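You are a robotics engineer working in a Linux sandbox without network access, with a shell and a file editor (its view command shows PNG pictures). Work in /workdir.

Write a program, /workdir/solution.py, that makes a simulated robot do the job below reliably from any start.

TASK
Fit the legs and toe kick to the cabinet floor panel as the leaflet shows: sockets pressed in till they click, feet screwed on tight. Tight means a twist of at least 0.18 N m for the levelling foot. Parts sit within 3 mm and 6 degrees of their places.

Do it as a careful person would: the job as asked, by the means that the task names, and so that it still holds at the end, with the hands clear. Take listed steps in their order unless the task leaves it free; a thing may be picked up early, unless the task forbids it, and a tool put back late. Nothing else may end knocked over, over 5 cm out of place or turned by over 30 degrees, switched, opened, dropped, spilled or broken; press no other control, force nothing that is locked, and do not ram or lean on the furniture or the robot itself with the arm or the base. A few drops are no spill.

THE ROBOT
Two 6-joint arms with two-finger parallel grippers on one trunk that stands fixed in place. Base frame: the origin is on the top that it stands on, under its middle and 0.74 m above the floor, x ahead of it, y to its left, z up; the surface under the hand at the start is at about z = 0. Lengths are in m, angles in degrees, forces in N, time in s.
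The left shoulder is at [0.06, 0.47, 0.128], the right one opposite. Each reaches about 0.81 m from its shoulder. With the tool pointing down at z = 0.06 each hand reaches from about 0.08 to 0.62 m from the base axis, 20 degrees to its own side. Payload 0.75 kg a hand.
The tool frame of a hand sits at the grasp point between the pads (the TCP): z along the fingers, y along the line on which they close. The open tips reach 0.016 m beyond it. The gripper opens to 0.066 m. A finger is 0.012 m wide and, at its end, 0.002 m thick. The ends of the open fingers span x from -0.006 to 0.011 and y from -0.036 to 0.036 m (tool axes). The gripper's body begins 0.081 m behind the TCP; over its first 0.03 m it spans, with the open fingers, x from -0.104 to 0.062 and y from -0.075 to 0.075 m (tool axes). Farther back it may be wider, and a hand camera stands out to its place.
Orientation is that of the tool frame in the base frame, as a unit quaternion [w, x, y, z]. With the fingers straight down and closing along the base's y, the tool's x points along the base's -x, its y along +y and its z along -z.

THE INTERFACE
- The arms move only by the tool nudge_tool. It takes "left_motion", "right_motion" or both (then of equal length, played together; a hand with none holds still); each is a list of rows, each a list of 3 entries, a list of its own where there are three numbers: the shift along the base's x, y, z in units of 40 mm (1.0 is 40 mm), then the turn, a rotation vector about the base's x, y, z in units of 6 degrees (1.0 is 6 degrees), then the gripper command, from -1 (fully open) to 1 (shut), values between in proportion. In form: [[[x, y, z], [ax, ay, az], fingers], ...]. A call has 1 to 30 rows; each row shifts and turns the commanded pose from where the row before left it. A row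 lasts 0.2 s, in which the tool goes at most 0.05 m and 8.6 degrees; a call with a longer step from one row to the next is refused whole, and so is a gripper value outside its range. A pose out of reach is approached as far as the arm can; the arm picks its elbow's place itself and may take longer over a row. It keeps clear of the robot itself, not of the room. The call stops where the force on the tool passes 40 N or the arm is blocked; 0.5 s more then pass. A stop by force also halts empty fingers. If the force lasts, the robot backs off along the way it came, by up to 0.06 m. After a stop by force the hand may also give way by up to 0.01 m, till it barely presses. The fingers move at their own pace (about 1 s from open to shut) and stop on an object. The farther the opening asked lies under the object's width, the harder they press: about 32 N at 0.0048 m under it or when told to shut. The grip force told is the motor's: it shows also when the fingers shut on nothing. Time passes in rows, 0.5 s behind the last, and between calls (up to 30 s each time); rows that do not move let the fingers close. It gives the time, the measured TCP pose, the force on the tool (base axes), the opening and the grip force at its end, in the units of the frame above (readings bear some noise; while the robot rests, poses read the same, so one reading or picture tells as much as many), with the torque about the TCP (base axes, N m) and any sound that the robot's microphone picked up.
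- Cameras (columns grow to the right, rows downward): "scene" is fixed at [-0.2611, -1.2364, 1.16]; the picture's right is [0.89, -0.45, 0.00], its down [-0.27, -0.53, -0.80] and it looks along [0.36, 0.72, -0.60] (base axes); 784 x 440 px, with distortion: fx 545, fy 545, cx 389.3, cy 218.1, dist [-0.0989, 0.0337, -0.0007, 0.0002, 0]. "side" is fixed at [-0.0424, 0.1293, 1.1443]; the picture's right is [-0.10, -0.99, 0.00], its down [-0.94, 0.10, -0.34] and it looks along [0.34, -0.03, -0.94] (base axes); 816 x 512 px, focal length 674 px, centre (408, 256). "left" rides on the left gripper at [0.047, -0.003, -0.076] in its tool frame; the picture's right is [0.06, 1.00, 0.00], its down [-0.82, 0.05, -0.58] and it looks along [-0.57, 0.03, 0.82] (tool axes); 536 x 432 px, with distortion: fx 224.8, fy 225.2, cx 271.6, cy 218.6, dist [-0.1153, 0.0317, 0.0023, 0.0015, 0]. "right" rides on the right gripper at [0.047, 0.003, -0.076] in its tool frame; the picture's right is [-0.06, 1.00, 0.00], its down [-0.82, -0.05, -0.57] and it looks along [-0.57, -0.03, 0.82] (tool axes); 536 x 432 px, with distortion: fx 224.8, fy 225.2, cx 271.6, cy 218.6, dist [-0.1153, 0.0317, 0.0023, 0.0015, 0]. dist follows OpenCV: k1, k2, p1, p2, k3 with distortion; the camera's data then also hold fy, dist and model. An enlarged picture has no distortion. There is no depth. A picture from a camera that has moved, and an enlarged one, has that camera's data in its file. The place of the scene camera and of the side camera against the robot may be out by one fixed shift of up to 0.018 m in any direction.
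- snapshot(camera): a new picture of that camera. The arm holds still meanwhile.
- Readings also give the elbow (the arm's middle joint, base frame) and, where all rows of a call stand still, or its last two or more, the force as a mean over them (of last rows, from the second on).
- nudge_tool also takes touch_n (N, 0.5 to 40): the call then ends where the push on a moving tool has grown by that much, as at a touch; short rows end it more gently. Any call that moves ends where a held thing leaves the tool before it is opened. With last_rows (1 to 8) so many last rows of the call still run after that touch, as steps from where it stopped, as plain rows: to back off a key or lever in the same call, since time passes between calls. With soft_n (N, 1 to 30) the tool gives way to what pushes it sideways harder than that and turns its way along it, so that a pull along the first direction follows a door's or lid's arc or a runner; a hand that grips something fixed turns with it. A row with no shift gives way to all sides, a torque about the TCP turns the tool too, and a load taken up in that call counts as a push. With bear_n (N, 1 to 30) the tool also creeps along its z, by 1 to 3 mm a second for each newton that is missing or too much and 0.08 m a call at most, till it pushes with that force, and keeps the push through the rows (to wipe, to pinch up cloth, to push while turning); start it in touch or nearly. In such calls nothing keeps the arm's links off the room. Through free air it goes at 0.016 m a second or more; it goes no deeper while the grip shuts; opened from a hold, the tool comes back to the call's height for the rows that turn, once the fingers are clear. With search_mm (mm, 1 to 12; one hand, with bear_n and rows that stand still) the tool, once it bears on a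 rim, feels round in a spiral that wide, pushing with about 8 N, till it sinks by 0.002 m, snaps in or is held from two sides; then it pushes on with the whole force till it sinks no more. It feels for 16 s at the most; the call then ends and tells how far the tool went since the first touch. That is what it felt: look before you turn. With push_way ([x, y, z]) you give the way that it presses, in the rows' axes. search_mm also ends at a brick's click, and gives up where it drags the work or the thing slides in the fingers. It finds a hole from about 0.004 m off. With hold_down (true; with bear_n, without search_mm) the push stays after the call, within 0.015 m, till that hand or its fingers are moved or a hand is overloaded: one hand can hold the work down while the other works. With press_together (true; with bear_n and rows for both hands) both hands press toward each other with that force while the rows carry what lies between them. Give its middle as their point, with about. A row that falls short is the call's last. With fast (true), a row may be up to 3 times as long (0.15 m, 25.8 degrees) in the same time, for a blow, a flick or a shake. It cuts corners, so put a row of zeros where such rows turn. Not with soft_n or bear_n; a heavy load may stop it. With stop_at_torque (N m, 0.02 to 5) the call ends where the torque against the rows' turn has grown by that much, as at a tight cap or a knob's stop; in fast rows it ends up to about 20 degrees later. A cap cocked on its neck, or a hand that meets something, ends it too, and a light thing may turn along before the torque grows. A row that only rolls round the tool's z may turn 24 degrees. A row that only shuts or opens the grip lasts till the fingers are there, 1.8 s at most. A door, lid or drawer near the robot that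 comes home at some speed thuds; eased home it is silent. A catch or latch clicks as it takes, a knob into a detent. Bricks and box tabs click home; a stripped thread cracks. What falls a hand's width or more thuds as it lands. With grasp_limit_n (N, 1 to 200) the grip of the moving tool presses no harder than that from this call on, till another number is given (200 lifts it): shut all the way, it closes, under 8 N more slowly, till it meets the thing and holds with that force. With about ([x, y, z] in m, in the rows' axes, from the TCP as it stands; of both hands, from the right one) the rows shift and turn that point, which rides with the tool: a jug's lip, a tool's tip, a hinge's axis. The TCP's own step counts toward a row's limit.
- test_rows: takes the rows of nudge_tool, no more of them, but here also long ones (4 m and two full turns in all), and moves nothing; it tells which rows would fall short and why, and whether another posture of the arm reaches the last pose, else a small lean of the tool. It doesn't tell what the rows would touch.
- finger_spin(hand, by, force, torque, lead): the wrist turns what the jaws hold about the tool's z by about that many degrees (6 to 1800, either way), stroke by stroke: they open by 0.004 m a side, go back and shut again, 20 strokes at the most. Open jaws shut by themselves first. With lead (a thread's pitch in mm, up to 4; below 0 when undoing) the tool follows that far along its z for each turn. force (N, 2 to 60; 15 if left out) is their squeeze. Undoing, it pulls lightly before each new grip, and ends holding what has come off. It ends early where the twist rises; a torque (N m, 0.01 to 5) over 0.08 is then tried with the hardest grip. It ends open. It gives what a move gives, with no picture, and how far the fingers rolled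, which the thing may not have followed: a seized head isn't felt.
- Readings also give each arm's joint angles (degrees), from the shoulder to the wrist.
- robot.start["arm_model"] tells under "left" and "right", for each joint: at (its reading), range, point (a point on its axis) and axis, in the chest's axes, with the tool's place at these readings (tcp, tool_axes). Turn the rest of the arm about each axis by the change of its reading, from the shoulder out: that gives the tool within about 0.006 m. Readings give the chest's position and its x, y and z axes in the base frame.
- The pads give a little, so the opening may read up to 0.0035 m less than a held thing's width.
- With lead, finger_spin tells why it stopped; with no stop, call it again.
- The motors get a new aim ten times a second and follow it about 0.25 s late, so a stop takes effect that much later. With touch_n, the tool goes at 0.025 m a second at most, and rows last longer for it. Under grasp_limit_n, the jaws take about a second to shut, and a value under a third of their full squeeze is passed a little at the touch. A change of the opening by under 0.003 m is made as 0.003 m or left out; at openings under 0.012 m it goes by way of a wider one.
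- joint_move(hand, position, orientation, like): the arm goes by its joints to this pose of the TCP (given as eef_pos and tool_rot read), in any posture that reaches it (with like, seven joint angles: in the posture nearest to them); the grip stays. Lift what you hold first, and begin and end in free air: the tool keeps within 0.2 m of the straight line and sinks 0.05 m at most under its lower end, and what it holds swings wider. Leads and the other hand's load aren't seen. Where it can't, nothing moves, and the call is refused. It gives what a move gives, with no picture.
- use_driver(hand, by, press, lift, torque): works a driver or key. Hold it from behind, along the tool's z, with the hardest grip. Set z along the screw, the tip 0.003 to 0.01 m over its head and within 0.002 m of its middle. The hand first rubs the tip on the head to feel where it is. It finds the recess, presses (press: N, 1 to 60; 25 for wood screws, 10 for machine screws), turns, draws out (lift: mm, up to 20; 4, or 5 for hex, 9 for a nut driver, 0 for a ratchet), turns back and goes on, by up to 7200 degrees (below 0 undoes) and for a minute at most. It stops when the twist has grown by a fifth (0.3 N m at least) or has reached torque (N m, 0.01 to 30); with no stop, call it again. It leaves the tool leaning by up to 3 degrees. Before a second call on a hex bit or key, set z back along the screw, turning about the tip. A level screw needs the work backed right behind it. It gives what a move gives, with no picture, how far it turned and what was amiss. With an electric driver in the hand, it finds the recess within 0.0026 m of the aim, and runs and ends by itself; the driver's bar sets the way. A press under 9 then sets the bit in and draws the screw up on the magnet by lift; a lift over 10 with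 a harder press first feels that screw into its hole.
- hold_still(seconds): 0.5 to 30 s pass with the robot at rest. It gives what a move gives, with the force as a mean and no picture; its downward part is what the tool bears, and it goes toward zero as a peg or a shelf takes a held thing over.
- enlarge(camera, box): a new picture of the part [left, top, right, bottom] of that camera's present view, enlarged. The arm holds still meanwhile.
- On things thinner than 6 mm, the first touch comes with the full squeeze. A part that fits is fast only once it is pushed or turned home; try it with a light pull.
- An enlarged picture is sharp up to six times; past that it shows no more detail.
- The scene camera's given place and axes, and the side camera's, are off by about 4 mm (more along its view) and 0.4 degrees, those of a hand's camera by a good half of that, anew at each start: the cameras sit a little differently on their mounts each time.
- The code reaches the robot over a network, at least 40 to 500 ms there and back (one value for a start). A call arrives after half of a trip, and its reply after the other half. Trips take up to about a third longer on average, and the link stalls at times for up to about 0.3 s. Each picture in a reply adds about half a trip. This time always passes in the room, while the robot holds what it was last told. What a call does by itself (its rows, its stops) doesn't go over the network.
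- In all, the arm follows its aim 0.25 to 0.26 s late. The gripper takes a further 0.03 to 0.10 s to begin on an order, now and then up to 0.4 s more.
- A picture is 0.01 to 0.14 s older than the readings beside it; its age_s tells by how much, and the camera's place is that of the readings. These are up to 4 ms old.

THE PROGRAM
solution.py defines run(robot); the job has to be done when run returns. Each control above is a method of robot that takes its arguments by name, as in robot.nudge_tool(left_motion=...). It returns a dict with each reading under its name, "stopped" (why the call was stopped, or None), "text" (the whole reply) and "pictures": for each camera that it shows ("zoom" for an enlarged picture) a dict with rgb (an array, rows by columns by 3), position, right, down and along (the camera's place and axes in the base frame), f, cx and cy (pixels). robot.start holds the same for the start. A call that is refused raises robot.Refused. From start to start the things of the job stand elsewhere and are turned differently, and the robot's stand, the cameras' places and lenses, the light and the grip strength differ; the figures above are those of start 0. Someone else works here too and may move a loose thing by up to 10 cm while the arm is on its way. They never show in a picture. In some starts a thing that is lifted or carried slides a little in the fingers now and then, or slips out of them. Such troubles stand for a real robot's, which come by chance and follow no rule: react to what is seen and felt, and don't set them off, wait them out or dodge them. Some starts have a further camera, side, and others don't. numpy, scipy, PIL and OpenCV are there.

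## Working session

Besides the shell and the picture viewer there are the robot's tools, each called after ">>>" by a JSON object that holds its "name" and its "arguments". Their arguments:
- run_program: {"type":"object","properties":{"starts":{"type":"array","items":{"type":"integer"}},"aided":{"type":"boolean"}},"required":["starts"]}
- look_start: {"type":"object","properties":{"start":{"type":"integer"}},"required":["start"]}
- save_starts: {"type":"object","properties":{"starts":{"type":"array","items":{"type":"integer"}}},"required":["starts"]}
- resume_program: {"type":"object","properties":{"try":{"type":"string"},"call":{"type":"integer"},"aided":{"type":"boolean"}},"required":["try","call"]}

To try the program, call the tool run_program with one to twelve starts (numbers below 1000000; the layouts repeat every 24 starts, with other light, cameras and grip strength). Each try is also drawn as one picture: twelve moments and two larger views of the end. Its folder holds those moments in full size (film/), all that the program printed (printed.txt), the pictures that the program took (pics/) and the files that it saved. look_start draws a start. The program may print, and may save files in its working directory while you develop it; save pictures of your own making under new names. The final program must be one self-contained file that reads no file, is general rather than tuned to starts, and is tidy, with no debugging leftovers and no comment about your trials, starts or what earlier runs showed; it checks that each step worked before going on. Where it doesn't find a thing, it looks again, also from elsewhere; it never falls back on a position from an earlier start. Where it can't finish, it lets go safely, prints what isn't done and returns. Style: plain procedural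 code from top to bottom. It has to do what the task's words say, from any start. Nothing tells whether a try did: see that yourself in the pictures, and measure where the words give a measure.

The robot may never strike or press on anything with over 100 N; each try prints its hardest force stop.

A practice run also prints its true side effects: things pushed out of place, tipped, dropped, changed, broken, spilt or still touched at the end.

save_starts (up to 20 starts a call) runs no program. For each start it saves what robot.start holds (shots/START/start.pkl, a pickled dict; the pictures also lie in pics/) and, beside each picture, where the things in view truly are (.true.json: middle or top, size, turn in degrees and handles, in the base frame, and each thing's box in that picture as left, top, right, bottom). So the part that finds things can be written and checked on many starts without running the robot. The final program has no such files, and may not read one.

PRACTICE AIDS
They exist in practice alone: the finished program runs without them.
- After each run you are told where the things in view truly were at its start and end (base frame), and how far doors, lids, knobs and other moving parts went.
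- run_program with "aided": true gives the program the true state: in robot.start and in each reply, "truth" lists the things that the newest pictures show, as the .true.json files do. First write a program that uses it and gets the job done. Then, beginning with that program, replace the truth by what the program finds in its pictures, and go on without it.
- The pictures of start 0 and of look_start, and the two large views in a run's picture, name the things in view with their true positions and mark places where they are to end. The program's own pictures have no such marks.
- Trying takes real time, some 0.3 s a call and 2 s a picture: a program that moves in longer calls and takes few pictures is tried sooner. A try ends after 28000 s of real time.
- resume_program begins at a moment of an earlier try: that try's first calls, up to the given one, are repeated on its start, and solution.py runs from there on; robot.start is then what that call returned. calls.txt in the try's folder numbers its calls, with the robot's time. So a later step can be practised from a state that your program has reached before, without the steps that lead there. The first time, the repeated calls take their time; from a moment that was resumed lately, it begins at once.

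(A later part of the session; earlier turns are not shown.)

```bash
cd /workdir && cat src/80_handle.py
```

```text
# ---------------------------------------------------------------- taking and letting go

def clear_of(thing, tool):
    """The pose of the tool, raised till its fingers are above the part."""
    top = corners_of(thing["kind"], thing["pose"])[:, 2].max()
    return raised(tool, top + 22 * MM - apply(tool, FINGERTIP * UP)[2])


def view_of(robot, world, arm, thing):
    """An enlarged view of a part, with the parts round it marked as hiding it."""
    view = look(robot, arm, corners_of(thing["kind"], thing["pose"]))
    return view | {"blockers": view["blockers"] + blockers_near(world, thing["pose"], thing)}


def gripping(arm, thing):
    """Whether the fingers hold the part where they took it."""
    return abs(arm["gap"] + MM - thing["grasp"]["width"]) < 3 * MM


def holding(arm):
    """Whether the fingers still hold the part at all; it may have slid to where it is narrower."""
    return arm["gap"] > 3 * MM


def locate(robot, world, arm, thing, spread):
    """Measure where a part stands under the hand. Tells whether it is there; if not, it has to be found anew."""
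    kind, guess = thing["kind"], levelled(thing["pose"])
    others = [guess @ pose(shift, turn * DEG) for turn in OTHER_TURNS.get(kind, (0,)) for shift in SHIFTS]
    frame = fit_close(view_of(robot, world, arm, thing), kind, guess, spread, others, STANDING)
    if frame is None:
        forget(world, thing)
        return False
    thing["pose"] = levelled(frame)
    return True


def locate_board(robot, world, arm, board, spread):
    """Like locate, but from the board's side: a view along it hardly tells where its ends are."""
    guess = board["pose"] = levelled(board["pose"])
    tools = [facing(arm, apply(guess, 60 * MM * UP), 0, short, 0.26, roll)
             for short in (0.08, 0.16) for roll in range(-105, 106, 15)]
    for tool in sorted(safe_among(world, arm, tools), key=lambda tool: -abs(tool[:3, 1] @ guess[:3, 0]))[:2]:
        travel(robot, world, arm, tool, rest=3)
        view = view_of(robot, world, arm, board)
        frame, quality = fit_across(view, guess, spread)
        log('  across', round(quality, 2), difference(inv(guess) @ frame, pose()) / U6, round(eyes_seen(view, frame)), truth_near(frame, 'board') or '')  #dbg
        save(view, [(SHAPES["board"], frame)], 'across')  #dbg
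        if quality > 0.8:
            board["pose"] = levelled(frame @ pose(46 * MM * UP), frame[2, 3])
            return True
    forget(world, board)
    return False


def note_snag(world, arm, thing):
    """Note that the part's grasp has failed, and that it may have been pushed."""
    world["snags"].append((arm["name"], thing["pose"] @ thing["grasp"]["tool"]))
    forget(world, thing)


def approach(robot, world, arm, thing, grasp):
    """Look at a part from above and bring the open fingers down round it. Tells whether they are there."""
    def as_planned():
        return abs(yaw_of(inv(planned) @ thing["pose"])) < 50 * DEG

    planned, arm["opening"] = thing["pose"], grasp["opening"]
    thing.update(arm=arm, grasp=grasp)
    if thing["kind"] == "board" and not (locate_board(robot, world, arm, thing, STANDING) and as_planned()):
        return False
    if travel(robot, world, arm, drawn_in(arm, clear_of(thing, thing["pose"] @ grasp["tool"]))):
        if not (locate(robot, world, arm, thing, STANDING) and as_planned()):
            return False
        goal = thing["pose"] @ grasp["tool"]
        above = drawn_in(arm, clear_of(thing, goal))
        offset = difference(above, tool_of(arm))
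        if norm(offset[:2]) > 4 * MM or norm(offset[3:]) > 5 * DEG:
            go_straight(robot, arm, above)
        if go_straight(robot, arm, goal) and settle(robot, arm, goal, FINGERTIP * UP, 1.2 * MM):
            return True
    note_snag(world, arm, thing)
    return False


def take(robot, world, arm, thing, grasp):
    """Grip a part. Tells whether it is in the hand."""
    if not approach(robot, world, arm, thing, grasp):
        return False
    set_fingers(robot, arm, 0)
    log('  gap', round(arm["gap"] / MM, 1), rel(tool_of(arm), thing["pose"] @ grasp["tool"]))  #dbg
    if not gripping(arm, thing):
        set_fingers(robot, arm, grasp["opening"])
        note_snag(world, arm, thing)
        return False
    arm["load"], thing["hold"] = thing, inv(tool_of(arm)) @ thing["pose"]
    return True


def check_load(robot, world, arm):
    """Measure how the part sits in the hand, where it may have slid. Tells whether it was found there."""
    thing = arm["load"]
    thing["pose"] = tool_of(arm) @ thing["hold"]
    view, tool = view_of(robot, world, arm, thing), tool_of(arm)
    slides = [pose(shift) for shift in SHIFTS] + [pose(depth * MM * UP) for depth in (-7, 7, 14, 21)]
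    slides += [turned(pose(), [0, turn * DEG, 0], FINGERTIP * UP) for turn in (12, -12, 25, -25)]
    others = [tool @ slide @ thing["hold"] for slide in slides]
    frame = fit_close(view, thing["kind"], tool @ thing["hold"], HELD, others, SLID)
    if frame is None or not holding(arm):
        return False
    thing["pose"], thing["hold"] = frame, inv(tool) @ frame
    return True


def inspect(robot, world, arm, thing):
    """Look where a part has stayed, and whether that is at a site. Tells whether it was seen."""
    if not (locate_board if thing["kind"] == "board" else locate)(robot, world, arm, thing, RELEASED):
        return False
    thing["site"] = None
    if site_of(world, thing, 20 * MM) is not None:
        track_panel(robot, world, arm)
        thing["site"] = site_of(world, thing)
    thing["done"] &= thing["site"] is not None
    return True


def withdraw(robot, world, arm, thing):
    """Open the fingers, rise and inspect the part."""
    arm["load"] = None
    set_fingers(robot, arm, thing["grasp"]["opening"])
    go_straight(robot, arm, drawn_in(arm, clear_of(thing, tool_of(arm))), rest=2)
    return inspect(robot, world, arm, thing)


def let_go(robot, world, arm):
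    thing = arm["load"]
    thing["pose"] = tool_of(arm) @ thing["hold"]
    return withdraw(robot, world, arm, thing)


def come_near(robot, world, arm, place, height):
    """Bring the held part roughly to this height over a place and measure there how it sits in the hand."""
    goal = drawn_in(arm, raised(place, height) @ inv(arm["load"]["hold"]))
    return go_straight(robot, arm, goal, rest=2) and check_load(robot, world, arm)


def hover(robot, arm, place, height):
    """Bring the held part exactly to this height over a place."""
    thing = arm["load"]
    goal = raised(place, height) @ inv(thing["hold"])
    return (in_reach(arm, goal) and go_straight(robot, arm, goal)
            and settle(robot, arm, goal, thing["hold"][:3, 3], 2 * MM) and gripping(arm, thing))


def carry_over(robot, world, arm, place):
    """Take the held part to carrying height over a place. Tells whether it is still in the hand there."""
    thing = arm["load"]
    goal = ascent(arm, place @ inv(thing["hold"]), hand_points(0, thing))[-1]
    return travel(robot, world, arm, goal) and holding(arm)


def put_down(robot, world, arm, place):
    """Stand the held part on a free spot, or note that it has slipped out."""
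    thing = arm["load"]
    if holding(arm) and carry_over(robot, world, arm, place) and come_near(robot, world, arm, place, 25 * MM):
        hover(robot, arm, place, 5 * MM)
    if holding(arm):
        go_straight(robot, arm, drawn_in(arm, raised(place, -2 * MM) @ inv(thing["hold"])), rest=2)
        log('  down', rel(tool_of(arm) @ thing["hold"], place))  #dbg
        let_go(robot, world, arm)
    else:
        thing["pose"], arm["load"] = tool_of(arm) @ thing["hold"], None
        set_fingers(robot, arm, WIDEST_GAP)
        forget(world, thing)
        checkpoint(world, 'dropped')  #dbg


def put_aside(robot, world, arm):
    """Stand the held part on the free spot that is easiest to reach with it."""
    thing = arm["load"]
    grasp = thing["grasp"] | {"tool": inv(thing["hold"])}
    spots = [turn for spot in free_spots(world, thing["kind"])[:60] for turn in all_turns(thing["kind"], spot)]
    spots = sorted(spots, key=lambda spot: strain(arm, spot @ grasp["tool"], 30 * MM))[:12] + [thing["origin"]]
    put_down(robot, world, arm, min(spots, key=lambda spot: strain(arm, spot @ grasp["tool"], 30 * MM)
                                    + crowding(world, arm, thing, grasp, spot)))


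# ---------------------------------------------------------------- pushing parts home

LIGHT_TOUCH = 4
FRICTION_READING = 3
FEELING_ROUND = [np.zeros(2)] * 2 + [0.6 * MM * np.sqrt(k) * rotation(2.4 * k * UP)[:2, 0] for k in range(1, 9)]


def step_down(robot, arm, goal, advance, freedom, force, mode):
    """Aim the held part lower by advance, and have it push straight down where it can't follow.

    goal: the tool's pose at the present height. freedom: the share of the advance that the part is expected to follow.
    force: what it pushes with now. In the modes "far" and "near" the wrist steers it over the goal, and when near the
    shoulder alone lowers it, which hardly moves it sideways. In the mode "held" the wrist just bears the push.
    """
    joints, point, lower = joints_of(arm), arm["load"]["hold"][:3, 3], raised(goal, -advance * freedom)
    slopes = levers(arm, joints, point)[:, 2]
    give = -slopes / JOINT_STIFFNESS
    change = inverse(arm, lower) - joints
    if mode == "far":
        change += swung(arm, joints, goal, point)[0] - inverse(arm, goal)
    elif mode == "near":
        change = swung(arm, joints - np.eye(6)[1] * advance * freedom / slopes[1], lower, point)[0] - joints
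    change += give * advance * (1 - freedom) / (give ** 2 @ JOINT_STIFFNESS)
    bearing = (give * max(force, 0) - arm["play"])[3:]
    change[3:] = change[3:] + bearing if mode == "held" else np.clip(change[3:], bearing - DEG, bearing + DEG)
    return urge(robot, arm, change)


def push_of(arm, reply):
    return reply.get(arm["name"] + "_mean force", reply[arm["name"] + "_ft_force"])[2] - FRICTION_READING


def insert(robot, arm, place):
    """Lead the held part down to its place, step by step, and press it home.

    Till it is guided it is only set down and tried, and felt round its place. From there on the hand follows it and
    keeps it upright. Gives whether it has gone in and whether it is home, which a socket is only once it has clicked.
    """
    thing = arm["load"]
    hold, rules, arm["clicked"] = thing["hold"], FITS[thing["kind"]], False
    sinking = np.sign(inverse(arm, raised(tool_of(arm), -5 * MM)) - joints_of(arm))
    ahead = sinking * JOINT_PLAY * [0, 1, thing["kind"] != "socket", 0, 0, 0]
    reply = urge(robot, arm, (ahead - arm["play"]) * [1, 1, 1, 0, 0, 0])
    freedom, misses, stalls, stuck, home = 1.0, 0, 0, False, False
    for _ in range(70):
        x, y, z = (tool_of(arm) @ hold)[:3, 3]
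        height, force = z - place[2, 3], push_of(arm, reply)
        above = height - rules["guided"] * MM
        home = arm["clicked"] if thing["kind"] == "socket" else height < 1.2 * MM and freedom < 0.2
        home |= stalls > 1 and height < rules["slack"] * MM
        if home or misses == len(FEELING_ROUND) or stalls > 1 or height < -4 * MM or not gripping(arm, thing):
            break
        trial = 0 if stuck else LIGHT_TOUCH if misses % 3 else rules["trial"]
        limit = rules["force"] * (1 + 0.3 * stalls) if above < 0 else trial
        mode = "held" if above < 0 or min(force, limit) > LIGHT_TOUCH else "near" if above < 7 * MM else "far"
        spot = (x, y) if mode == "held" else place[:2, 3] + FEELING_ROUND[misses]
        compliance = levers(arm, joints_of(arm), hold[:3, 3])[:, 2] ** 2 @ (1 / JOINT_STIFFNESS)
        stride = 6 * MM if above > 10 * MM and freedom > 0.5 else 3 * MM
        most = max(6 * MM, 5 * compliance) if mode == "held" else stride
        advance = np.clip((limit - force) * compliance * (1 + freedom), -10 * MM if stuck else -3 * MM, most)
        reply = step_down(robot, arm, pose([*spot, z], matrix=place[:3, :3]) @ inv(hold), advance, freedom, force, mode)
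        sunk = z - (tool_of(arm) @ hold)[2, 3]
        freedom = np.clip(sunk / max(advance, MM), 0, 1)
        stuck = sunk < 0.4 * MM and limit > 0 and push_of(arm, reply) > limit - 2
        misses += stuck and above > 0
        stalls += stuck and above < 0 or bool(reply["stopped"])
        log('    in', mode, rel(tool_of(arm) @ hold, place), np.array(reply.get(arm["name"] + "_mean force", 0)), arm["play"] / DEG, round(advance / MM, 1))  #dbg
    urge(robot, arm, -arm["play"])
    log('  inserted', thing["kind"], above < 0, home, round(height / MM, 1), 'misses', misses, 'force', round(force))  #dbg
    return above < 0 and gripping(arm, thing), home or arm["clicked"]


def release(robot, world, arm, home):
    """Let go of a part that has gone in. It is done if it went home and is then seen on its seat."""
    thing = arm["load"]
    if let_go(robot, world, arm) and thing["site"] is not None:
        offset = off_seat(world, thing, thing["site"])
        thing["done"] = home and thing["kind"] != "foot" and offset[2] < 5 * MM
        log('  seated', thing["kind"], thing["site"], thing["done"], offset / U6, truth_near(thing["pose"], 'panel'))  #dbg
        if thing["done"]:
            thing["pose"] = displaced(thing["pose"], -offset)


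def fit_part(robot, world, arm, site, like):
    """Carry the held part to a site and put it in, turned much like this pose; failing that, put it aside."""
    def place():
        return nearest_turn(thing["kind"], seat(world, thing["kind"], site), like)

    thing = arm["load"]
    touch = FITS[thing["kind"]]["touch"] * MM
    for _ in range(3):
        if not (carry_over(robot, world, arm, place()) and gripping(arm, thing) and track_panel(robot, world, arm)
                and come_near(robot, world, arm, place(), touch + 14 * MM)):
            break
        track_panel(robot, world, arm, search=False)
        if not hover(robot, arm, place(), touch + 4 * MM):
            break
        checkpoint(world, 'over')  #dbg
        gone_in, home = insert(robot, arm, place())
        if gone_in:
            release(robot, world, arm, home)
            return
        if not gripping(arm, thing):
            break
    world["snags"].append((arm["name"], place() @ inv(thing["hold"])))
    log('  failed to fit')  #dbg
    put_aside(robot, world, arm)


def press_again(robot, world, thing):
    """Grip a part that is in its site but not home, and press it once more."""
    cost, *way = plan(world, [thing], [thing["pose"]])
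    if cost < np.inf and take(robot, world, way[0], thing, way[2]):
        track_panel(robot, world, way[0], search=False)
        place = nearest_turn(thing["kind"], seat(world, thing["kind"], thing["site"]), thing["pose"])
        release(robot, world, way[0], insert(robot, way[0], place)[1])


def true_up(robot, world, thing):
    """Look whether a fitted part stands near the end of its play, and if so bring it back to the middle.

    Tells whether it was seen in its place and left alone.
    """
    arm, grasp = thing["arm"], thing["grasp"]
    if thing["kind"] == "board" and not (inspect(robot, world, arm, thing) and thing["done"]):
        return False
    travel(robot, world, arm, drawn_in(arm, clear_of(thing, thing["pose"] @ grasp["tool"])), rest=3)
    track_panel(robot, world, arm)
    if not locate(robot, world, arm, thing, RELEASED):
        return False
    log('centre', thing["kind"], thing["site"], off_seat(world, thing, thing["site"]) / U6, truth_near(thing["pose"], thing["kind"]), truth_near(thing["pose"], 'socket'))  #dbg
    if norm(off_seat(world, thing, thing["site"])[:2]) < 2 * MM:
        return True
    if take(robot, world, arm, thing, grasp):
        if check_load(robot, world, arm):
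            track_panel(robot, world, arm, search=False)
            log('  held', off_seat(world, thing, thing["site"]) / U6)  #dbg
            settle(robot, arm, centred(world, thing, thing["site"]) @ inv(thing["hold"]), FINGERTIP * UP, 0.7 * MM)
        let_go(robot, world, arm)
    return False


# ---------------------------------------------------------------- screwing the feet on

SNUG_TWIST = 0.3
TIGHT_TWIST = 0.65


def twist_of(arm, reply):
    """The torque with which the wrist's last joint turns clockwise; its friction adds some 0.15 N m."""
    return -tool_of(arm)[:3, 2] @ reply[arm["name"] + "_ft_torque"]


def stroke(robot, arm, path):
    """Turn the gripped foot along these joint angles, slowly once snug. Gives the steps made and if it is tight."""
    made, slow = 0, 0
    while made < len(path) - 1:
        if slow:
            goal = joints_of(arm) + (path[made + 1] - path[made]) / 4
            reply = move(robot, arm, [goal], rest=2)
        else:
            reply = move(robot, arm, path[made + 1:], rest=2, stop_at_torque=0.25)
        before, made = made, max(made, int(np.argmin(norm(np.array(path) - joints_of(arm), axis=1))))
        twist = twist_of(arm, reply)
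        log('    turn', made, round(twist, 2), slow, np.array(reply[arm["name"] + "_ft_force"]), rel(tool_of(arm), forward(arm, path[made])))  #dbg
        if twist > TIGHT_TWIST:
            return made, True
        slow = 2 if reply["stopped"] or twist > SNUG_TWIST else max(slow - 1, 0)
        if not slow and not reply["stopped"] and before == made == len(path) - 2:
            break
    return made, False


def screw_tight(robot, world, foot):
    """Screw a foot that sits on its stud down, stroke by stroke. It is done once it is tight and seen to be down."""
    way = plan_strokes(world, foot)
    if way is None:
        return
    arm, grasp, turns = way
    log('strokes', arm["name"], round(tilt_of(grasp["tool"]) / DEG), len(turns) * 8)  #dbg
    pace, at = (3, 0) if tilt_of(grasp["tool"]) < DEG else (1, len(turns) // 2)
    foot["pose"] = pose(foot["pose"][:3, 3], turns[at])
    if not approach(robot, world, arm, foot, grasp):
        return
    x, y, height = foot["pose"][:3, 3]
    lowest = seat(world, "foot", foot["site"])[2, 3] - THREAD_LENGTH
    turns_made, tight = 0.0, False
    while not tight and turns_made < 2 * np.pi * (THREAD_LENGTH / THREAD_PITCH + 1.5):
        level = [pose([x, y, height], turn) @ grasp["tool"] for turn in turns]
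        if at:
            move(robot, arm, [inverse(arm, tool) for tool in level[:at:pace][::-1]], pace, rest=2)
            settle(robot, arm, level[0], FINGERTIP * UP, 1.2 * MM)
        set_fingers(robot, arm, 0)
        log('  regrip', round(arm["gap"] / MM, 1), round(turns_made / DEG), rel(tool_of(arm), level[0]))  #dbg
        if not gripping(arm, foot):
            break
        leads = THREAD_PITCH * (turns[0] - turns) / (2 * np.pi)
        helix = [inverse(arm, raised(tool, -lead - 1.5 * MM)) for tool, lead in zip(level, leads)]
        at, tight = stroke(robot, arm, helix)
        turns_made += max(turns[0] - turns[at], 20 * DEG)
        height = max(height - leads[at], lowest)
        set_fingers(robot, arm, WIDEST_GAP)
    foot["pose"] = pose([x, y, height], turns[at])
    if withdraw(robot, world, arm, foot) and foot["site"] is not None:
        foot["done"] = tight and off_seat(world, foot, foot["site"])[2] < 3.5 * MM - THREAD_LENGTH
        log('  screwed', tight, round(turns_made / DEG), round((foot["pose"][2, 3] - lowest) / MM, 1), foot["done"], truth_near(foot["pose"], 'panel'))  #dbg
```

```bash
cd /workdir && cat src/90_main.py src/75_survey.py
```

```text
# ---------------------------------------------------------------- the job

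def bring(robot, world, loose):
    """Take one of these loose parts to a free site, or to a spot from which it gets there more easily."""
    kind = loose[0]["kind"]
    sites = free_sites(world, kind)
    places = [place for site in sites for place in all_turns(kind, seat(world, kind, site))]
    care = 3 if kind == "socket" else 1
    direct = plan(world, loose, places, care)
    relay = plan_relay(world, loose, places, care) if direct[0] > RELAY_COST + 0.5 else direct
    if min(direct[0], relay[0]) == np.inf:
        log('no plan', kind)  #dbg
        forget(world, loose[0])
        return
    _, arm, thing, grasp, place = relay if relay[0] < direct[0] else direct
    log('plan', kind, round(direct[0], 1), round(relay[0], 1), arm["name"], round(tilt_of(grasp["tool"]) / DEG), grasp["cost"], thing["pose"][:3, 3], place[:3, 3])  #dbg
    if take(robot, world, arm, thing, grasp):
        thing["origin"] = thing["pose"]
        if relay[0] < direct[0]:
            put_down(robot, world, arm, place)
        else:
            fit_part(robot, world, arm, min(sites, key=lambda site: spacing(seat(world, kind, site), place)), place)


def carry_out(robot, world, kind):
    """Do one step of the leaflet: fit all parts of this kind. Tells whether they are all done."""
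    world["begun"].add(kind)
    for _ in range(8 + 5 * PARTS[kind]):
        while missing(world) and (world["hints"] or world["sweeps"] < (3 if kind in missing(world) else 1)):
            look_again(robot, world)
        checkpoint(world, 'loop')  #dbg
        undone = [thing for thing in of_kind(world, kind) if not thing["done"]]
        begun = [thing for thing in undone if thing["site"] is not None]
        if not undone:
            break
        if not begun:
            bring(robot, world, undone)
        elif kind == "foot":
            screw_tight(robot, world, begun[0])
        else:
            press_again(robot, world, begun[0])
    return count_done(world, kind) == PARTS[kind]


def count_done(world, kind):
    return sum(thing["done"] for thing in of_kind(world, kind))


def finish(robot, world):
    """Do the steps in their order. Screwing may leave a leg leaning or the board aside, so these are then trued up."""
    for checks_left in (3, 2, 1, 0):
        if not all(carry_out(robot, world, kind) for kind in PARTS) or not checks_left:
            break
        if all([true_up(robot, world, thing) for thing in of_kind(world, "foot") + of_kind(world, "board")]):
            break


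def assemble(robot, world):
    if not survey(robot, world):
        print("The panel was not found.")
        return
    finish(robot, world)


def clear_away(robot, world):
    """Stand down whatever is still held and take both hands out of the way."""
    for arm in world["arms"]:
        if arm["load"] is not None:
            put_aside(robot, world, arm)
        set_fingers(robot, arm, WIDEST_GAP)
        park(robot, world, arm)


def run(robot):
    world = make_world(robot.start)
    for stage in (assemble, clear_away):
        try:
            stage(robot, world)
        except robot.Refused as refusal:
            print("The robot refused a call:", refusal)
    for kind, total in PARTS.items():
        if count_done(world, kind) < total:
            print(f"Not done: {total - count_done(world, kind)} of {total} of the part '{kind}'.")


# ---------------------------------------------------------------- getting to know the table

# Ways to look at a spot: so many degrees aside and so many metres short of it, at this height, with this roll.
STANCES = [(0, 0.08, 0.25, 0), (-8, 0.1, 0.24, -95), (8, 0.04, 0.2, -50), (0, 0.03, 0.15, 0), (0, 0.16, 0.19, 60),
           (12, 0.07, 0.2, 100), (-10, 0.12, 0.28, 30), (10, 0.12, 0.28, -30), (0, 0.0, 0.22, -120)]

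# Stations from which an arm's camera covers its side of the table.
SWEEP = [(75, 0.33, 0.3, 0, -90), (52, 0.33, 0.3, 0, -90), (29, 0.33, 0.3, 0, -90), (6, 0.33, 0.3, 0, -90),
         (-17, 0.33, 0.3, 0, -90), (-40, 0.3, 0.3, 0, -90), (-18, 0.48, 0.28, 14, 0), (10, 0.48, 0.28, 14, 0),
         (38, 0.48, 0.28, 14, 0)]


def make_world(start):
    """All that is known of the arms and the table. The panel is first looked for between the hands."""
    arms = [make_arm(start, "left", 1), make_arm(start, "right", -1)]
    panel = {"kind": "panel", "pose": pose([np.mean([tool_of(arm)[0, 3] for arm in arms]), 0, 0])}
    stands = [{"kind": "pedestal", "pose": pose(arm["shoulder"] * [1, 1, 0])} for arm in arms]
    things = [{"kind": "pole", "pose": pose()}, *stands, panel]
    return {"arms": arms, "panel": panel, "things": things, "snags": [], "hints": [], "sweeps": 0, "begun": set()}


def station(arm, bearing, radius, height, lean=0.0, roll=0.0):
    """A pose of the tool by its bearing from the shoulder (degrees, towards the middle) and its distance."""
    spot = pose(arm["shoulder"] * [1, 1, 0], -arm["side"] * bearing * DEG) @ pose([radius, 0, height])
    return spot @ pitch(np.pi - lean * DEG) @ pose(yaw=arm["side"] * roll * DEG)


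def facing(arm, target, aside, short, height, roll):
    """A pose of the tool whose camera has the target in its free field beside the fingers."""
    x, y, _ = target - arm["shoulder"]
    bearing = aside - arm["side"] * np.arctan2(y, x) / DEG
    tool = station(arm, bearing, np.clip(np.hypot(x, y) - short, 0.22, 0.49), height, 0, roll)
    for _ in range(3):
        ray = target - (tool @ arm["mount"])[:3, 3]
        tool = turned(tool, np.cross(tool[:3, :3] @ [-0.12, 0, 0.99], ray / norm(ray)), tool[:3, 3])
    return drawn_in(arm, tool)


def park(robot, world, arm):
    goal = station(arm, 0, 0.3, 0.28)
    if norm(difference(goal, tool_of(arm))[:3]) > 30 * MM:
        move(robot, arm, route(world, arm, goal))


def travel(robot, world, arm, goal, rest=2):
    """Park the other arm and take this one to the goal. Tells whether it got there unhindered."""
    for other in world["arms"]:
        if other is not arm:
            park(robot, world, other)
    return not move(robot, arm, route(world, arm, goal), rest=rest)["stopped"]


def safe_among(world, arm, tools):
    """Those of these poses that the arm can take with room to spare."""
    hand, others = hand_points(arm["opening"], arm["load"]), all_but(world, arm["load"])
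    return [tool for tool in tools if in_reach(arm, tool) and room(hand, [tool], others) > 10 * MM]


def views_from(robot, world, arm, tools):
    """A view from each of these poses that the arm can safely take."""
    views = []
    for tool in safe_among(world, arm, tools):
        travel(robot, world, arm, tool, rest=3)
        views.append(look(robot, arm))
    return views


def survey(robot, world):
    """Calibrate both arms on the panel's holes and look over the whole table. Tells whether both saw the panel."""
    panel, views, sightings = world["panel"], [], []

    def count(arm):
        return sum(view["arm"] is arm for view, _ in sightings)

    def learn_from(view):
        sighting = sight_panel(aligned(view), panel["pose"], search=len(sightings) < 2 or not count(view["arm"]))
        if sighting:
            sightings.append((view, sighting[1]))
            panel["pose"] = calibrate(world["arms"], panel["pose"] if sightings[1:] else sighting[0], sightings)

    for arm in world["arms"]:
        for number, stance in enumerate(STANCES):
            if number < 6 or count(arm) < 4:
                for view in views_from(robot, world, arm, [facing(arm, panel["pose"][:3, 3], *stance)]):
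                    views.append(view)
                    learn_from(view)
        views += views_from(robot, world, arm, [station(arm, *place) for place in SWEEP])
    for view in views:
        if all(view is not used for used, _ in sightings):
            learn_from(view)
    log('sightings', [count(arm) for arm in world["arms"]], np.array([np.sqrt(((project(aligned(v), apply(panel['pose'], m[:, :3]))[0] - m[:, 3:]) ** 2).mean()) for v, m in sightings]))  #dbg
    if min(count(arm) for arm in world["arms"]) < 2:
        return False
    views = [aligned(view) for view in views]
    behind = GRID[..., 0] > corners_of("panel", panel["pose"])[:, 0].max()
    world["things"].append({"kind": "leaflet", "pose": candidates(views, "leaflet", 1, {}, 0, behind)[0][0]})
    world["hints"] = find_parts(world, views)[:6]
    surveyed(world, views)  #dbg
    return True


def views_of_spot(robot, world, spot):
    """Views of a spot and what is round it, by the nearer arm."""
    arm = min(world["arms"], key=lambda arm: norm(spot - arm["shoulder"]))
    stances = [(0, 0.06, 0.22, 0), (-8, 0.1, 0.2, -80), (8, 0.1, 0.2, 60)]
    return views_from(robot, world, arm, [facing(arm, spot, *stance) for stance in stances])


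def look_again(robot, world):
    """Look for the missing parts: where something was seen or lost, else all over the table from new stations."""
    if world["hints"]:
        spot = world["hints"].pop(0)
        log('look again at', spot)  #dbg
        world["hints"] = [hint for hint in world["hints"] if norm((hint - spot)[:2]) > 60 * MM]
        views = views_of_spot(robot, world, spot)
        if views:
            find_parts(world, views)
    else:
        world["sweeps"] += 1
        log('sweep again')  #dbg
        change = np.array([8, 0.02, -0.04, 0, 25]) * [world["sweeps"], 1, 1, 1, (-1) ** world["sweeps"]]
        views = [view for arm in world["arms"]
                 for view in views_from(robot, world, arm, [station(arm, *(change + place)) for place in SWEEP])]
        world["hints"] = find_parts(world, views)[:4]
    save_views(world, views)  #dbg


def forget(world, thing):
    """Note that a part is no longer where it was, so that it is looked for round there."""
    log('lost', thing["kind"], thing["pose"][:3, 3])  #dbg
    world["things"] = all_but(world, thing)
    world["hints"].insert(0, thing["pose"][:3, 3] * [1, 1, 0])
    world["sweeps"] = 0


def track_panel(robot, world, arm, search=True):
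    """Look where the panel is now, as this hand sees it; what is fitted to it goes with it. Tells whether it was found.

    Without search it is only looked for within a few millimetres.
    """
    panel, view = world["panel"], look(robot, arm)
    fitted = [thing for thing in all_but(world, arm["load"]) if thing.get("site") is not None]
    members = [(SHAPES[thing["kind"]], inv(panel["pose"]) @ thing["pose"]) for thing in fitted]
    thinned = [(member | {"samples": member["samples"][::3]}, place) for member, place in members]
    model = joined([(SHAPES["panel"], pose()), *thinned])
    if arm["load"] is not None:
        arm["load"]["pose"] = tool_of(arm) @ arm["load"]["hold"]
    blockers, last = blockers_near(world, panel["pose"], *fitted), levelled(panel["pose"], 0)

    def guesses():
        yield from ((last, reach * MM) for reach in ((5, 15, 35) if search else (2.5,)))
        for place, _ in candidates([view], "panel", 2, {}) if search else ():
            yield place @ pose(yaw=np.pi * (abs(yaw_of(inv(place) @ last)) > np.pi / 2)), 20 * MM

    best, found = 0.55, None
    for guess, reach in guesses():
        spread = [reach, reach, 1.5 * MM, 0.25 * DEG, 0.25 * DEG, reach * 5]
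        frame, share = fit([view], model, guess, spread, reach, blockers)
        own = [(member["solids"], frame @ place, 1.5 * MM) for member, place in members]
        own_share = fit([view], SHAPES["panel"], frame, FIXED, MM, blockers + own)[1]
        quality = max((own_share + min(1, 2 * share)) / 2, 1.3 * share)
        log('  panel', search, round(quality, 2), round(share, 2), rel(frame, panel["pose"]))  #dbg
        if quality > best:
            best, found = quality, frame
        if best > 0.8:
            break
    save(view, [(model, last if found is None else found, (0, 255, 0), blockers)], 'panel') if best < 0.8 else None  #dbg
    if found is not None:
        shift = found @ inv(panel["pose"])
        for thing in [panel, *fitted]:
            thing["pose"] = shift @ thing["pose"]
    return found is not None


def blockers_near(world, frame, *spared):
    """The parts that may hide something at this place, as fit takes them."""
    return [(SHAPES[thing["kind"]]["solids"], thing["pose"], 1.5 * MM) for thing in all_but(world, *spared)
            if thing["kind"] in PARTS and spacing(thing["pose"], frame) < 0.3]
```

```bash
cd /workdir && cat src/62_find.py src/70_plan.py
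```

```text
# How far a guess may be out, in x, y, z and about them.
STANDING = [6 * MM, 6 * MM, 2 * MM, 0.3 * DEG, 0.3 * DEG, 12 * DEG]
RELEASED = [3 * MM] * 3 + [DEG, DEG, 3 * DEG]
HELD = [3 * MM] * 3 + [2 * DEG] * 3
SLID = [5 * MM] * 3 + [6 * DEG] * 3
FIXED = [1e-5] * 6

SHIFTS = np.array([[0, 0, 0], [4, 0, 0], [-4, 0, 0], [0, 4, 0], [0, -4, 0]]) * MM
OTHER_TURNS = {"socket": (0, 30, 60), "leg": (0, 30, 60)}
LEAST_SCORE = {"socket": 0.76, "foot": 0.76, "leg": 0.74, "clip": 0.78, "board": 0.68}
USUAL_SHARE = {"socket": 0.7, "foot": 0.8, "leg": 0.62, "clip": 0.62, "board": 0.62}
GOOD_CLOSE_SHARE = {"socket": 0.68, "foot": 0.62, "leg": 0.65, "clip": 0.78, "board": 0.6}
LEAST_CLOSE_SHARE = {"socket": 0.45, "foot": 0.43, "leg": 0.43, "clip": 0.47, "board": 0.33}
LEAST_QUALITY = 0.53
RACK_HEIGHT = 10 * MM


def best_views(views, kind, frame):
    """The few views that show most of a thing, from near and from above."""
    def merit(view):
        eye = view["camera"][:3, 3]
        shown = inside_picture(view, project(view, corners)[0]) & ~hidden(corners, eye, *view["blockers"][0])
        return shown.mean() ** 3 * (eye[2] - frame[2, 3]) / norm(eye - frame[:3, 3]) ** 2

    corners = corners_of(kind, frame)
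    merits = np.array([merit(view) for view in views])
    return [views[i] for i in np.argsort(-merits)[:3] if merits[i] > 0.4 * merits.max()]


def eyes_seen(view, frame):
    """How well a board's eyes show where this pose has them, by their edges and their dark tone; 0 if hidden."""
    def tones(points):
        pixels = project(view, points)[0]
        columns, rows = np.round(pixels[inside_picture(view, pixels)]).astype(int).T
        return view["rgb"][rows, columns, 0]

    # The plates that bear the eyes only count from well in front; seen edge on, they are lost in the board's outline.
    board, camera = SHAPES["board"], view["camera"][:3, 3]
    behind = -8.2 * MM if apply(inv(frame), camera)[1] < -50 * MM else -10 * MM
    eyes = board | {"samples": board["samples"][board["samples"][:, 1] < behind]}
    edges = len(visible_edges(view, eyes, frame)) * (fit([view], eyes, frame, FIXED, 1.5 * MM)[1] - 0.18)
    points = apply(frame, np.concatenate([circle(13, 46, eye, 8) for eye in EYES]))
    for blocker in [(board["solids"][:1], frame, MM), *view["blockers"]]:
        points = points[~hidden(points, camera, *blocker)]
    wood = tones(apply(frame, lined_up((-160, 0, 92), (160, 0, 92), 20)))
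    return edges + np.sum(np.clip(4.5 - 10.0 * tones(points) / np.median(wood), -1, 1)) if len(wood) else edges


def examine(views, kind, guess, spread=STANDING, blockers=()):
    """Fit a standing part near the guess. Gives its pose and its quality: how well it fits, 1 being as usual.

    Which way round a board stands is told by its eyes.
    """
    views = [view | {"blockers": [*view["blockers"], *blockers]} for view in best_views(views, kind, guess)]
    fits = [fit(views, SHAPES[kind], guess @ pose(yaw=turn * DEG), spread, 7 * MM)
            for turn in OTHER_TURNS.get(kind, (0,))]
    frame, share = max(fits, key=lambda result: result[1])
    if kind == "board":
        twin = fit(views, SHAPES[kind], frame @ pose(yaw=np.pi), spread, 7 * MM)
        if sum(eyes_seen(view, twin[0]) - eyes_seen(view, frame) for view in views) > 0:
            frame, share = twin
    return frame, share / USUAL_SHARE[kind]


def fit_across(view, guess, spread):
    """Like examine, for a side view of a board that may have slid lengthwise."""
    fits = [examine([view], "board", guess @ pose([shift * MM, 0, 0]), spread) for shift in range(-24, 25, 6)]
    return max(fits, key=lambda result: result[1] + min(eyes_seen(view, result[0]), 10) / 25)


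def fit_close(view, kind, guess, spread, others, wider):
    """A part's pose in a close view, or None. If the guess fits poorly, the others are tried with a wider spread."""
    fits = [fit([view], SHAPES[kind], guess, spread, spread[0] + MM)]
    if fits[0][1] < GOOD_CLOSE_SHARE[kind]:
        fits += [fit([view], SHAPES[kind], other, wider, wider[0] + MM) for other in others]
    frame, share = max(fits, key=lambda result: result[1] + 0.04 * (result is fits[0]))
    log('  ' + ('load' if spread is HELD else 'left' if spread is RELEASED else 'seen'), kind, round(share, 2), rel(nearest_turn(kind, frame, guess), guess), round(fits[0][1], 2), truth_near(frame, kind) or '')  #dbg
    save(view, [(SHAPES[kind], frame)], 'close') if len(fits) > 1 else None  #dbg
    if kind == "board":
        # A close view runs along the board and hardly tells where its ends are, so the guess stands in that direction.
        spot = np.array(GRIPS[kind][0][0]) * MM
        frame = frame @ pose((apply(inv(frame) @ guess, spot) - spot) * [1, 0, 0])
    return nearest_turn(kind, frame, guess) if share > LEAST_CLOSE_SHARE[kind] else None


def missing(world):
    return [kind for kind, total in PARTS.items() if len(of_kind(world, kind)) < total]


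def add_part(world, kind, frame):
    """Add a part to the world, unless that place is taken or none of its kind is missing."""
    thing = {"kind": kind, "pose": frame, "done": False}
    thing["site"] = site_of(world, thing)
    others = all_but(world, world["panel"])
    apart = distance_to(corners_of(kind, frame), others).min() > -3 * MM
    apart &= all(spacing(frame, other["pose"]) > 25 * MM for other in others)
    if kind in missing(world) and (apart if thing["site"] is None else thing["site"] in free_sites(world, kind)):
        world["things"].append(thing)


def find_parts(world, views):
    """Add those missing parts that the views show to the world. Gives the spots that deserve a closer look."""
    cells = np.c_[GRID.reshape(-1, 2), np.full(GRID[..., 0].size, 9 * MM)]
    to_panel = distance_to(cells, [world["panel"]]).reshape(GRID.shape[:2])
    vacant = distance_to(cells + 15 * MM * UP, world["things"]).reshape(GRID.shape[:2]) > 5 * MM
    vacant &= np.any([norm(GRID - arm["shoulder"][:2], axis=2) < 0.72 for arm in world["arms"]], axis=0)
    maps, found = {}, []
    for kind in missing(world):
        grounds = [(0.0, to_panel > 0), (PANEL_TOP, to_panel < 0)] + [(RACK_HEIGHT, to_panel > 0)] * (kind == "board")
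        for base, ground in grounds:
            for guess, score in candidates(views, kind, 2 * PARTS[kind] + 1, maps, base, vacant & ground):
                if score > LEAST_SCORE[kind]:
                    found.append((*examine(views, kind, guess), kind))
        seats = [seat(world, kind, site) for site in free_sites(world, kind) if kind in world["begun"]]
        for place in seats + [raised(place, -THREAD_LENGTH) for place in seats if kind == "foot"]:
            found.append((*examine(views, kind, place, STANDING, blockers_near(world, place)), kind))
    found.sort(key=lambda result: -result[1])
    for frame, quality, kind in found:
        if quality > LEAST_QUALITY:
            add_part(world, kind, frame)
    log('  found', [(kind, round(quality, 2), frame[:3, 3].round(3).tolist()) for frame, quality, kind in found[:22]], 'missing', missing(world))  #dbg
    return [frame[:3, 3] for frame, _, kind in found
            if kind in missing(world) and distance_to([frame[:3, 3] + 25 * MM * UP], world["things"])[0] > 5 * MM]


# ---------------------------------------------------------------- planning

CARRYING_HEIGHT = 0.165
FINGERTIP = 13 * MM
RELAY_COST = 3.0
LEANS = (0, 8, -8, 16, -16, 24, -24, 32, -32)


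def grasps(kind, ways=1):
    """The grasps of a part: the tool's pose in its frame, from above and leaning about the line on which the fingers
    close, with the part's width, the opening to come with and a cost for all but the first way to grip it."""
    def tool(spot, heading, lean):
        return tool_down((spot + 5 * abs(np.sin(lean)) * UP) * MM, heading) @ pitch(lean) @ pose(-FINGERTIP * UP)

    return [dict(tool=tool(spot, heading * DEG, lean * DEG), width=width * MM, opening=opening * MM, cost=5 * way)
            for way, (spot, width, opening, headings) in enumerate(GRIPS[kind][:ways])
            for heading in headings for lean in LEANS]


def way_in(kind):
    """From how far above its seat a part is led straight down."""
    return (FITS[kind]["touch"] + 14) * MM


@cache
def bare_hand(opening):
    return shape(fingers(opening) + HAND_BODY, step=12)["samples"][:, :3]


def hand_points(opening, load=None):
    """Points on the hand and on what it holds, in the tool's frame."""
    points = [bare_hand(opening)]
    if load is not None:
        points.append(apply(load["hold"], SHAPES[load["kind"]]["samples"][::5, :3]))
    return np.concatenate(points)


def room(points, tools, things):
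    """The least distance, up to 30 mm, between these things and the points, carried through these poses of the tool."""
    swept, least = np.concatenate([apply(tool, points) for tool in tools]), 30 * MM
    for thing in things:
        corners, near = corners_of(thing["kind"], thing["pose"]), swept
        for axis, extent in enumerate(corners.T):
            near = near[(near[:, axis] > extent.min() - least) & (near[:, axis] < extent.max() + least)]
        if len(near):
            least = min(least, distance_to(near, [thing]).min())
    return least


def drawn_in(arm, tool, reach=LONGEST_REACH - 0.1 * MM):
    """The pose, shifted towards the shoulder as far as is needed to have the wrist within this distance of it."""
    offset = wrist_of(tool) - arm["shoulder"]
    share = min(1.0, np.sqrt(max(reach ** 2 - offset[2] ** 2, 0.01)) / norm(offset[:2]))
    return pose([*(offset[:2] * (share - 1)), 0]) @ tool


def ascent(arm, tool, points):
    """Poses from this one up to where the lowest of the points clears everything on the table."""
    rise = max(0.0, CARRYING_HEIGHT - apply(tool, points)[:, 2].min())
    return [drawn_in(arm, raised(tool, height)) for height in np.linspace(0, rise, int(rise / (25 * MM)) + 2)]


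def route(world, arm, goal):
    """Joint angles that lead up, across and down to the goal, round the tall things if they are in the way."""
    points = hand_points(arm["opening"], arm["load"])
    up, down = ascent(arm, tool_of(arm), points), ascent(arm, goal, points)[::-1]
    best = None
    for reach, lift in ((LONGEST_REACH, 0), (0.53, 0), (0.47, 0), (0.56, 0.06), (0.5, 0.06), (0.52, 0.12), (0.41, 0)):
        stops = [up[-1], *(drawn_in(arm, raised(end, lift), reach) for end in (up[-1], down[0])), down[0]]
        across = [inverse(arm, stop) for stop in stops]
        swept = [forward(arm, joints) for a, b in zip(across, across[1:])
                 for joints in np.linspace(a, b, int(np.abs(b - a).max() / (5 * DEG)) + 2)[1:-1]]
        spare = min(room(points, swept + stops[1:3], all_but(world, arm["load"])), 20 * MM)
        if best is None or spare > best[0] + 2 * MM:
            best = spare, across
        if spare == 20 * MM:
            break
    log('  route spare', round(best[0] / MM)) if best[0] < 15 * MM else None  #dbg
    return [inverse(arm, tool) for tool in up[1:-1]] + best[1] + [inverse(arm, tool) for tool in down[1:]]


def strain(arm, tool, height):
    """How awkward it is for the arm to come straight down to this pose from that height; infinite if it can't."""
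    if not (in_reach(arm, raised(tool, height)) and in_reach(arm, tool)):
        return np.inf
    stretch = max(0.0, stretch_of(arm, tool) - 0.55) / 0.05
    return (tilt_of(tool) / (12 * DEG)) ** 2 + 0.5 * stretch + 0.3 * (inverse(arm, tool)[5] / (120 * DEG)) ** 2


def crowding(world, arm, thing, grasp, place):
    """A cost for how near the hand and the part come to other things on the way down to a place, and for earlier
    failures there with much the same grasp."""
    kind, tool = thing["kind"], place @ grasp["tool"]
    hand, loaded = hand_points(grasp["opening"]), hand_points(grasp["width"], thing | {"hold": inv(grasp["tool"])})
    others = [other for other in all_but(world, thing, world["panel"]) if spacing(other["pose"], place) > 15 * MM]
    beside = [] if over_panel(world, place) else [world["panel"]]
    above = [high for high in ascent(arm, tool, loaded) if high[2, 3] > tool[2, 3] + way_in(kind)]
    spare = room(loaded, above + [raised(tool, way_in(kind))], others)
    spare = min(max(spare, 2 * MM) if place is thing["pose"] else spare,
                room(hand, [tool, raised(tool, 15 * MM)] + ascent(arm, tool, hand), others + beside))
    offsets = [difference(tool, failed) for name, failed in world["snags"] if name == arm["name"]]
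    failures = sum(norm(offset[:3]) < 25 * MM and norm(offset[3:]) < 20 * DEG for offset in offsets)
    return np.inf if spare < 1 * MM else (max(0.0, 14 * MM - spare) / (6 * MM)) ** 2 + 6 * failures


def plan(world, things, places, care=1, ways=1):
    """The cheapest way to take one of these parts to one of these places: (cost, arm, part, grasp, place).

    care: how many times an awkward posture counts at the place. ways: how many ways to grip the part are open.
    """
    kind, options = things[0]["kind"], []
    for arm in world["arms"]:
        for grasp in grasps(kind, ways):
            ends = [care * strain(arm, place @ grasp["tool"], way_in(kind)) for place in places]
            for thing in things if min(ends) < np.inf else ():
                start = grasp["cost"] + strain(arm, thing["pose"] @ grasp["tool"], 45 * MM)
                options += [(start + end, arm, thing, grasp, place) for end, place in zip(ends, places)]
    best = (np.inf,)
    for cost, arm, thing, grasp, place in sorted(options, key=lambda option: option[0]):
        if cost >= best[0]:
            break
        cost += crowding(world, arm, thing, grasp, thing["pose"])
        if cost < best[0]:
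            cost += crowding(world, arm, thing, grasp, place)
        if cost < best[0]:
            best = cost, arm, thing, grasp, place
    return best


def free_spots(world, kind):
    """Poses at which a part can stand free on the panel or the table, those that both arms reach best first."""
    panel, spots = world["panel"], []
    outline = SHAPES[kind]["samples"][::12, :3] * [1, 1, 0]
    for x in np.arange(0.18, 0.4, 0.025):
        for y in np.arange(-0.15, 0.16, 0.025):
            on_panel = np.all(np.abs(apply(inv(panel["pose"]), [x, y, 0])[:2]) < [0.13, 0.1])
            spots += [pose([x, y, PANEL_TOP * on_panel], yaw_of(panel["pose"]) + turn)
                      for turn in np.arange(0, 359 / TURNS_ALIKE[kind], 45) * DEG]
    points = np.concatenate([apply(raised(spot, 22 * MM if spot[2, 3] else 10 * MM), outline) for spot in spots])
    spare = distance_to(points, [thing for thing in world["things"] if thing is not any_load(world)])
    spare = spare.reshape(len(spots), -1).min(axis=1)
    costs = [max(norm(spot[:2, 3] - arm["shoulder"][:2]) for arm in world["arms"]) for spot in spots]
    return [spots[i] for i in np.argsort(costs - 3 * np.minimum(spare, 22 * MM)) if spare[i] > 12 * MM]


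def any_load(world):
    return next((arm["load"] for arm in world["arms"] if arm["load"] is not None), None)


def plan_relay(world, things, places, care):
    """Like plan, but to a free spot from which the part goes on to one of the places more easily."""
    kind = things[0]["kind"]
    onward = [(plan(world, [{"kind": kind, "pose": spot}], places, care)[0], spot)
              for spot in free_spots(world, kind)[:16]]
    best = (np.inf,)
    for cost, spot in sorted(onward, key=lambda option: option[0]):
        if cost + RELAY_COST >= best[0] - 0.5:
            break
        first, *way = plan(world, things, all_turns(kind, spot), ways=2)
        if first + cost + RELAY_COST < best[0]:
            best = first + cost + RELAY_COST, *way
    return best


def plan_strokes(world, foot):
    """The arm, the grasp and the falling turns of it with which a foot is best screwed on; or None."""
    hand, others = hand_points(WIDEST_GAP), all_but(world, foot)
    turns, centre, best = np.arange(720, 0, -8) * DEG, pose(foot["pose"][:3, 3]), (0, None)
    for arm in world["arms"]:
        for grasp in grasps("foot")[:len(LEANS)]:
            tools = [centre @ pose(yaw=turn) @ grasp["tool"] for turn in turns[:45]]
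            usable = [in_reach(arm, tool) and stretch_of(arm, tool) < 0.59 and abs(inverse(arm, tool)[5]) < 160 * DEG
                      and room(hand, [tool, raised(tool, -THREAD_LENGTH)], others) > 2 * MM for tool in tools] * 2
            for first in range(45):
                count = usable[first:].index(False)
                merit = min(count * 8 * DEG, 300 * DEG) - 2 * tilt_of(grasp["tool"]) + 70 * DEG
                if count > 4 and merit > best[0]:
                    best = merit, (arm, grasp, turns[first:first + count])
    return best[1]
```

```bash
cd /workdir && cat src/40_fit.py; cat ed.py; cat build.py; ls runs | tail -30
```

```text
# ---------------------------------------------------------------- fitting shapes to pictures

def slopes_of(view):
    """The picture's gradients along its columns and its rows."""
    tone = cv2.GaussianBlur(np.sqrt(view["rgb"].astype(np.float32) / 255), (0, 0), 0.8)
    return [cv2.Sobel(tone, cv2.CV_32F, *axis, scale=1 / 8) for axis in ((1, 0), (0, 1))]


def project(view, points):
    """Pixels and depths of points of the base frame."""
    local = (points - view["camera"][:3, 3]) @ view["camera"][:3, :3]
    depth = np.maximum(local[..., 2], 1e-3)
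    return local[..., :2] / depth[..., None] * view["f"] + view["centre"], depth


def on_plane(view, pixels, z):
    """The points at height z that these pixels show."""
    pixels = np.atleast_2d(pixels)
    rays = np.c_[(pixels - view["centre"]) / view["f"], np.ones(len(pixels))] @ view["camera"][:3, :3].T
    eye = view["camera"][:3, 3]
    return eye + rays * ((z - eye[2]) / np.minimum(rays[:, 2], -1e-3))[:, None]


def inside_picture(view, pixels, border=2):
    height, width = view["rgb"].shape[:2]
    return np.all((pixels >= border) & (pixels <= [width - 1 - border, height - 1 - border]), axis=-1)


def hidden(points, eye, solids, frame, margin):
    """Which points the solids, placed at frame and grown by margin, hide from the eye."""
    points, eye = apply(inv(frame), points), apply(inv(frame), eye)
    result = np.zeros(len(points), bool)
    for body in solids:
        normals = body["faces"][:, :3]
        rate = (points - eye) @ normals.T
        share = (margin - body["faces"][:, 3] - normals @ eye) / np.where(rate == 0, 1e-12, rate)
        enter = np.where(rate < 0, share, 0).max(axis=1)
        result |= enter < np.minimum(np.where(rate >= 0, share, 1).min(axis=1), 1)
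    return result


def visible_edges(view, model, frame, blockers=()):
    """The model's edge samples that the view shows: points and directions in the model's frame."""
    samples, eye = model["samples"], view["camera"][:3, 3]
    towards = apply(inv(frame), eye) - samples[:, :3]
    one, other = (np.sum(samples[:, k:k + 3] * towards, axis=1) > 0 for k in (6, 9))
    samples = samples[(one != other) | (one & (samples[:, 12] > 0))]
    samples = samples[inside_picture(view, project(view, apply(frame, samples[:, :3]))[0])]
    for solids, place, margin in [(model["solids"], frame, -0.2 * MM), *view["blockers"], *blockers]:
        samples = samples[~hidden(apply(frame, samples[:, :3]), eye, solids, place, margin)]
    return samples[:, :6]


def on_outline(view, model, frame, samples):
    """Those samples behind which nothing more of the model lies, unless they are too few."""
    eye = view["camera"][:3, 3]
    beyond = eye + 3 * (apply(frame, samples[:, :3]) - eye)
    outer = ~hidden(beyond, eye, model["solids"], frame, -0.3 * MM)
    return samples[outer] if outer.sum() > 20 else samples


def edge_offsets(view, samples, frame, reach):
    """For each sample, the likeliest edge across it within reach (m).

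    Gives the offsets (pixels), their trust (0 to 1) and how they change with the pose.
    """
    points = apply(frame, samples[:, :3])
    pixels, depth = project(view, points)
    along = project(view, points + samples[:, 3:] @ frame[:3, :3].T * 1e-4)[0] - pixels
    normals = along[:, ::-1] * [1, -1] / np.maximum(norm(along, axis=1), 1e-9)[:, None]
    width = np.clip(reach * view["f"] / depth, 1.5, 40)[:, None]
    steps = np.arange(-np.ceil(width.max()) - 1, np.ceil(width.max()) + 1.1, 0.5)
    grid = (pixels[:, None] + steps[None, :, None] * normals[:, None]).astype(np.float32)
    gx, gy = (cv2.remap(slope, grid, None, cv2.INTER_LINEAR) for slope in view["slopes"])
    nx, ny = normals[:, 0, None, None], normals[:, 1, None, None]
    across, beside = norm(gx * nx + gy * ny, axis=2), norm(gx * ny - gy * nx, axis=2)
    middle = across[:, 1:-1]
    peak = (middle > across[:, :-2]) & (middle >= across[:, 2:]) & (np.abs(steps[1:-1]) <= width)
    strength = np.maximum(middle - 1.5 * beside[:, 1:-1], 0) ** 2
    trust = peak * strength / (strength + (FAINT_EDGE * max(1, reach / (1.5 * MM))) ** 2)
    best = np.argmax(trust * (1 - 0.6 * (steps[1:-1] / width) ** 2).clip(0), axis=1)
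    rows = np.arange(len(samples))
    before, at, after = (across[rows, best + k] for k in range(3))
    offsets = steps[best + 1] + 0.25 * (before - after) / np.minimum(before - 2 * at + after, -1e-9)
    slant = np.sum(normals * (pixels - view["centre"]), axis=1) / view["f"]
    pull = np.c_[normals, -slant] @ view["camera"][:3, :3].T * (view["f"] / depth)[:, None]
    trust = trust[rows, best]
    return np.where(trust > 0, offsets, 0), trust, np.c_[pull, np.cross(points - frame[:3, 3], pull)], width[:, 0]


def fit(views, model, guess, spread, reach, blockers=()):
    """Refine a pose by the edges in the views.

    spread: how far the guess may be out in x, y, z (m) and about them (rad); reach: how far to
    look for edges at first (m). Gives the pose and the share of its edges that were found.
    """
    views = [view | {"slopes": slopes_of(view)} for view in views]
    frame, prior, share = guess, np.diag(1 / np.square(spread)), 0.0
    for round_, span in enumerate(np.geomspace(reach, 0.4 * MM, 9)):
        if round_ % 3 == 0:
            shown = [(view, visible_edges(view, model, frame, blockers)) for view in views]
            shown = [(view, on_outline(view, model, frame, samples) if span > 3.5 * MM else samples)
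                     for view, samples in shown if len(samples) > 8]
        if not shown:
            return guess, 0.0
        offsets, trust, slopes, width = (np.concatenate(column) for column in zip(
            *[edge_offsets(view, samples, frame, span) for view, samples in shown]))
        step, noise = np.zeros(6), np.maximum(width / 2.5, 0.5)
        for _ in range(4):
            weights = trust / (1 + ((offsets - slopes @ step) / noise) ** 2) ** 2 / (3 * noise) ** 2
            information = prior + slopes.T @ (slopes * weights[:, None])
            step = np.linalg.solve(information, slopes.T @ (weights * offsets) + prior @ difference(guess, frame))
        frame = displaced(frame, step)
        share = np.mean(trust * (np.abs(offsets - slopes @ step) < 0.7 * width))
    return frame, share
def sub(f,a,b):
    f='/workdir/src/'+f; s=open(f).read(); assert s.count(a)==1,(f,a,s.count(a)); open(f,'w').write(s.replace(a,b))
def between(f,a,b,new):
    f='/workdir/src/'+f; s=open(f).read(); i=s.index(a); j=s.index(b,i+1) if b else len(s); open(f,'w').write(s[:i]+new+s[j:])
import glob,sys,re
s=''.join(open(f).read() for f in sorted(glob.glob('/workdir/src/*.py')))
if sys.argv[1:]==['final']:
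    s=''.join(l for l in s.splitlines(True) if not l.rstrip().endswith('#dbg'))
else:
    for f in sys.argv[1:]: s+='\n\n'+open(f).read()
compile(s,'solution.py','exec')
open('/workdir/solution.py','w').write(s)
038_start117
038_start97
038_start98
039_start106
041_start120
041_start122
041_start123
041_start124
041_start125
041_start128
041_start129
041_start130
041_start133
041_start135
041_start136
041_start142
042_start142
043_start145
043_start150
043_start151
043_start155
043_start156
043_start158
043_start161
043_start162
043_start163
043_start164
043_start165
043_start166
044_start150
```

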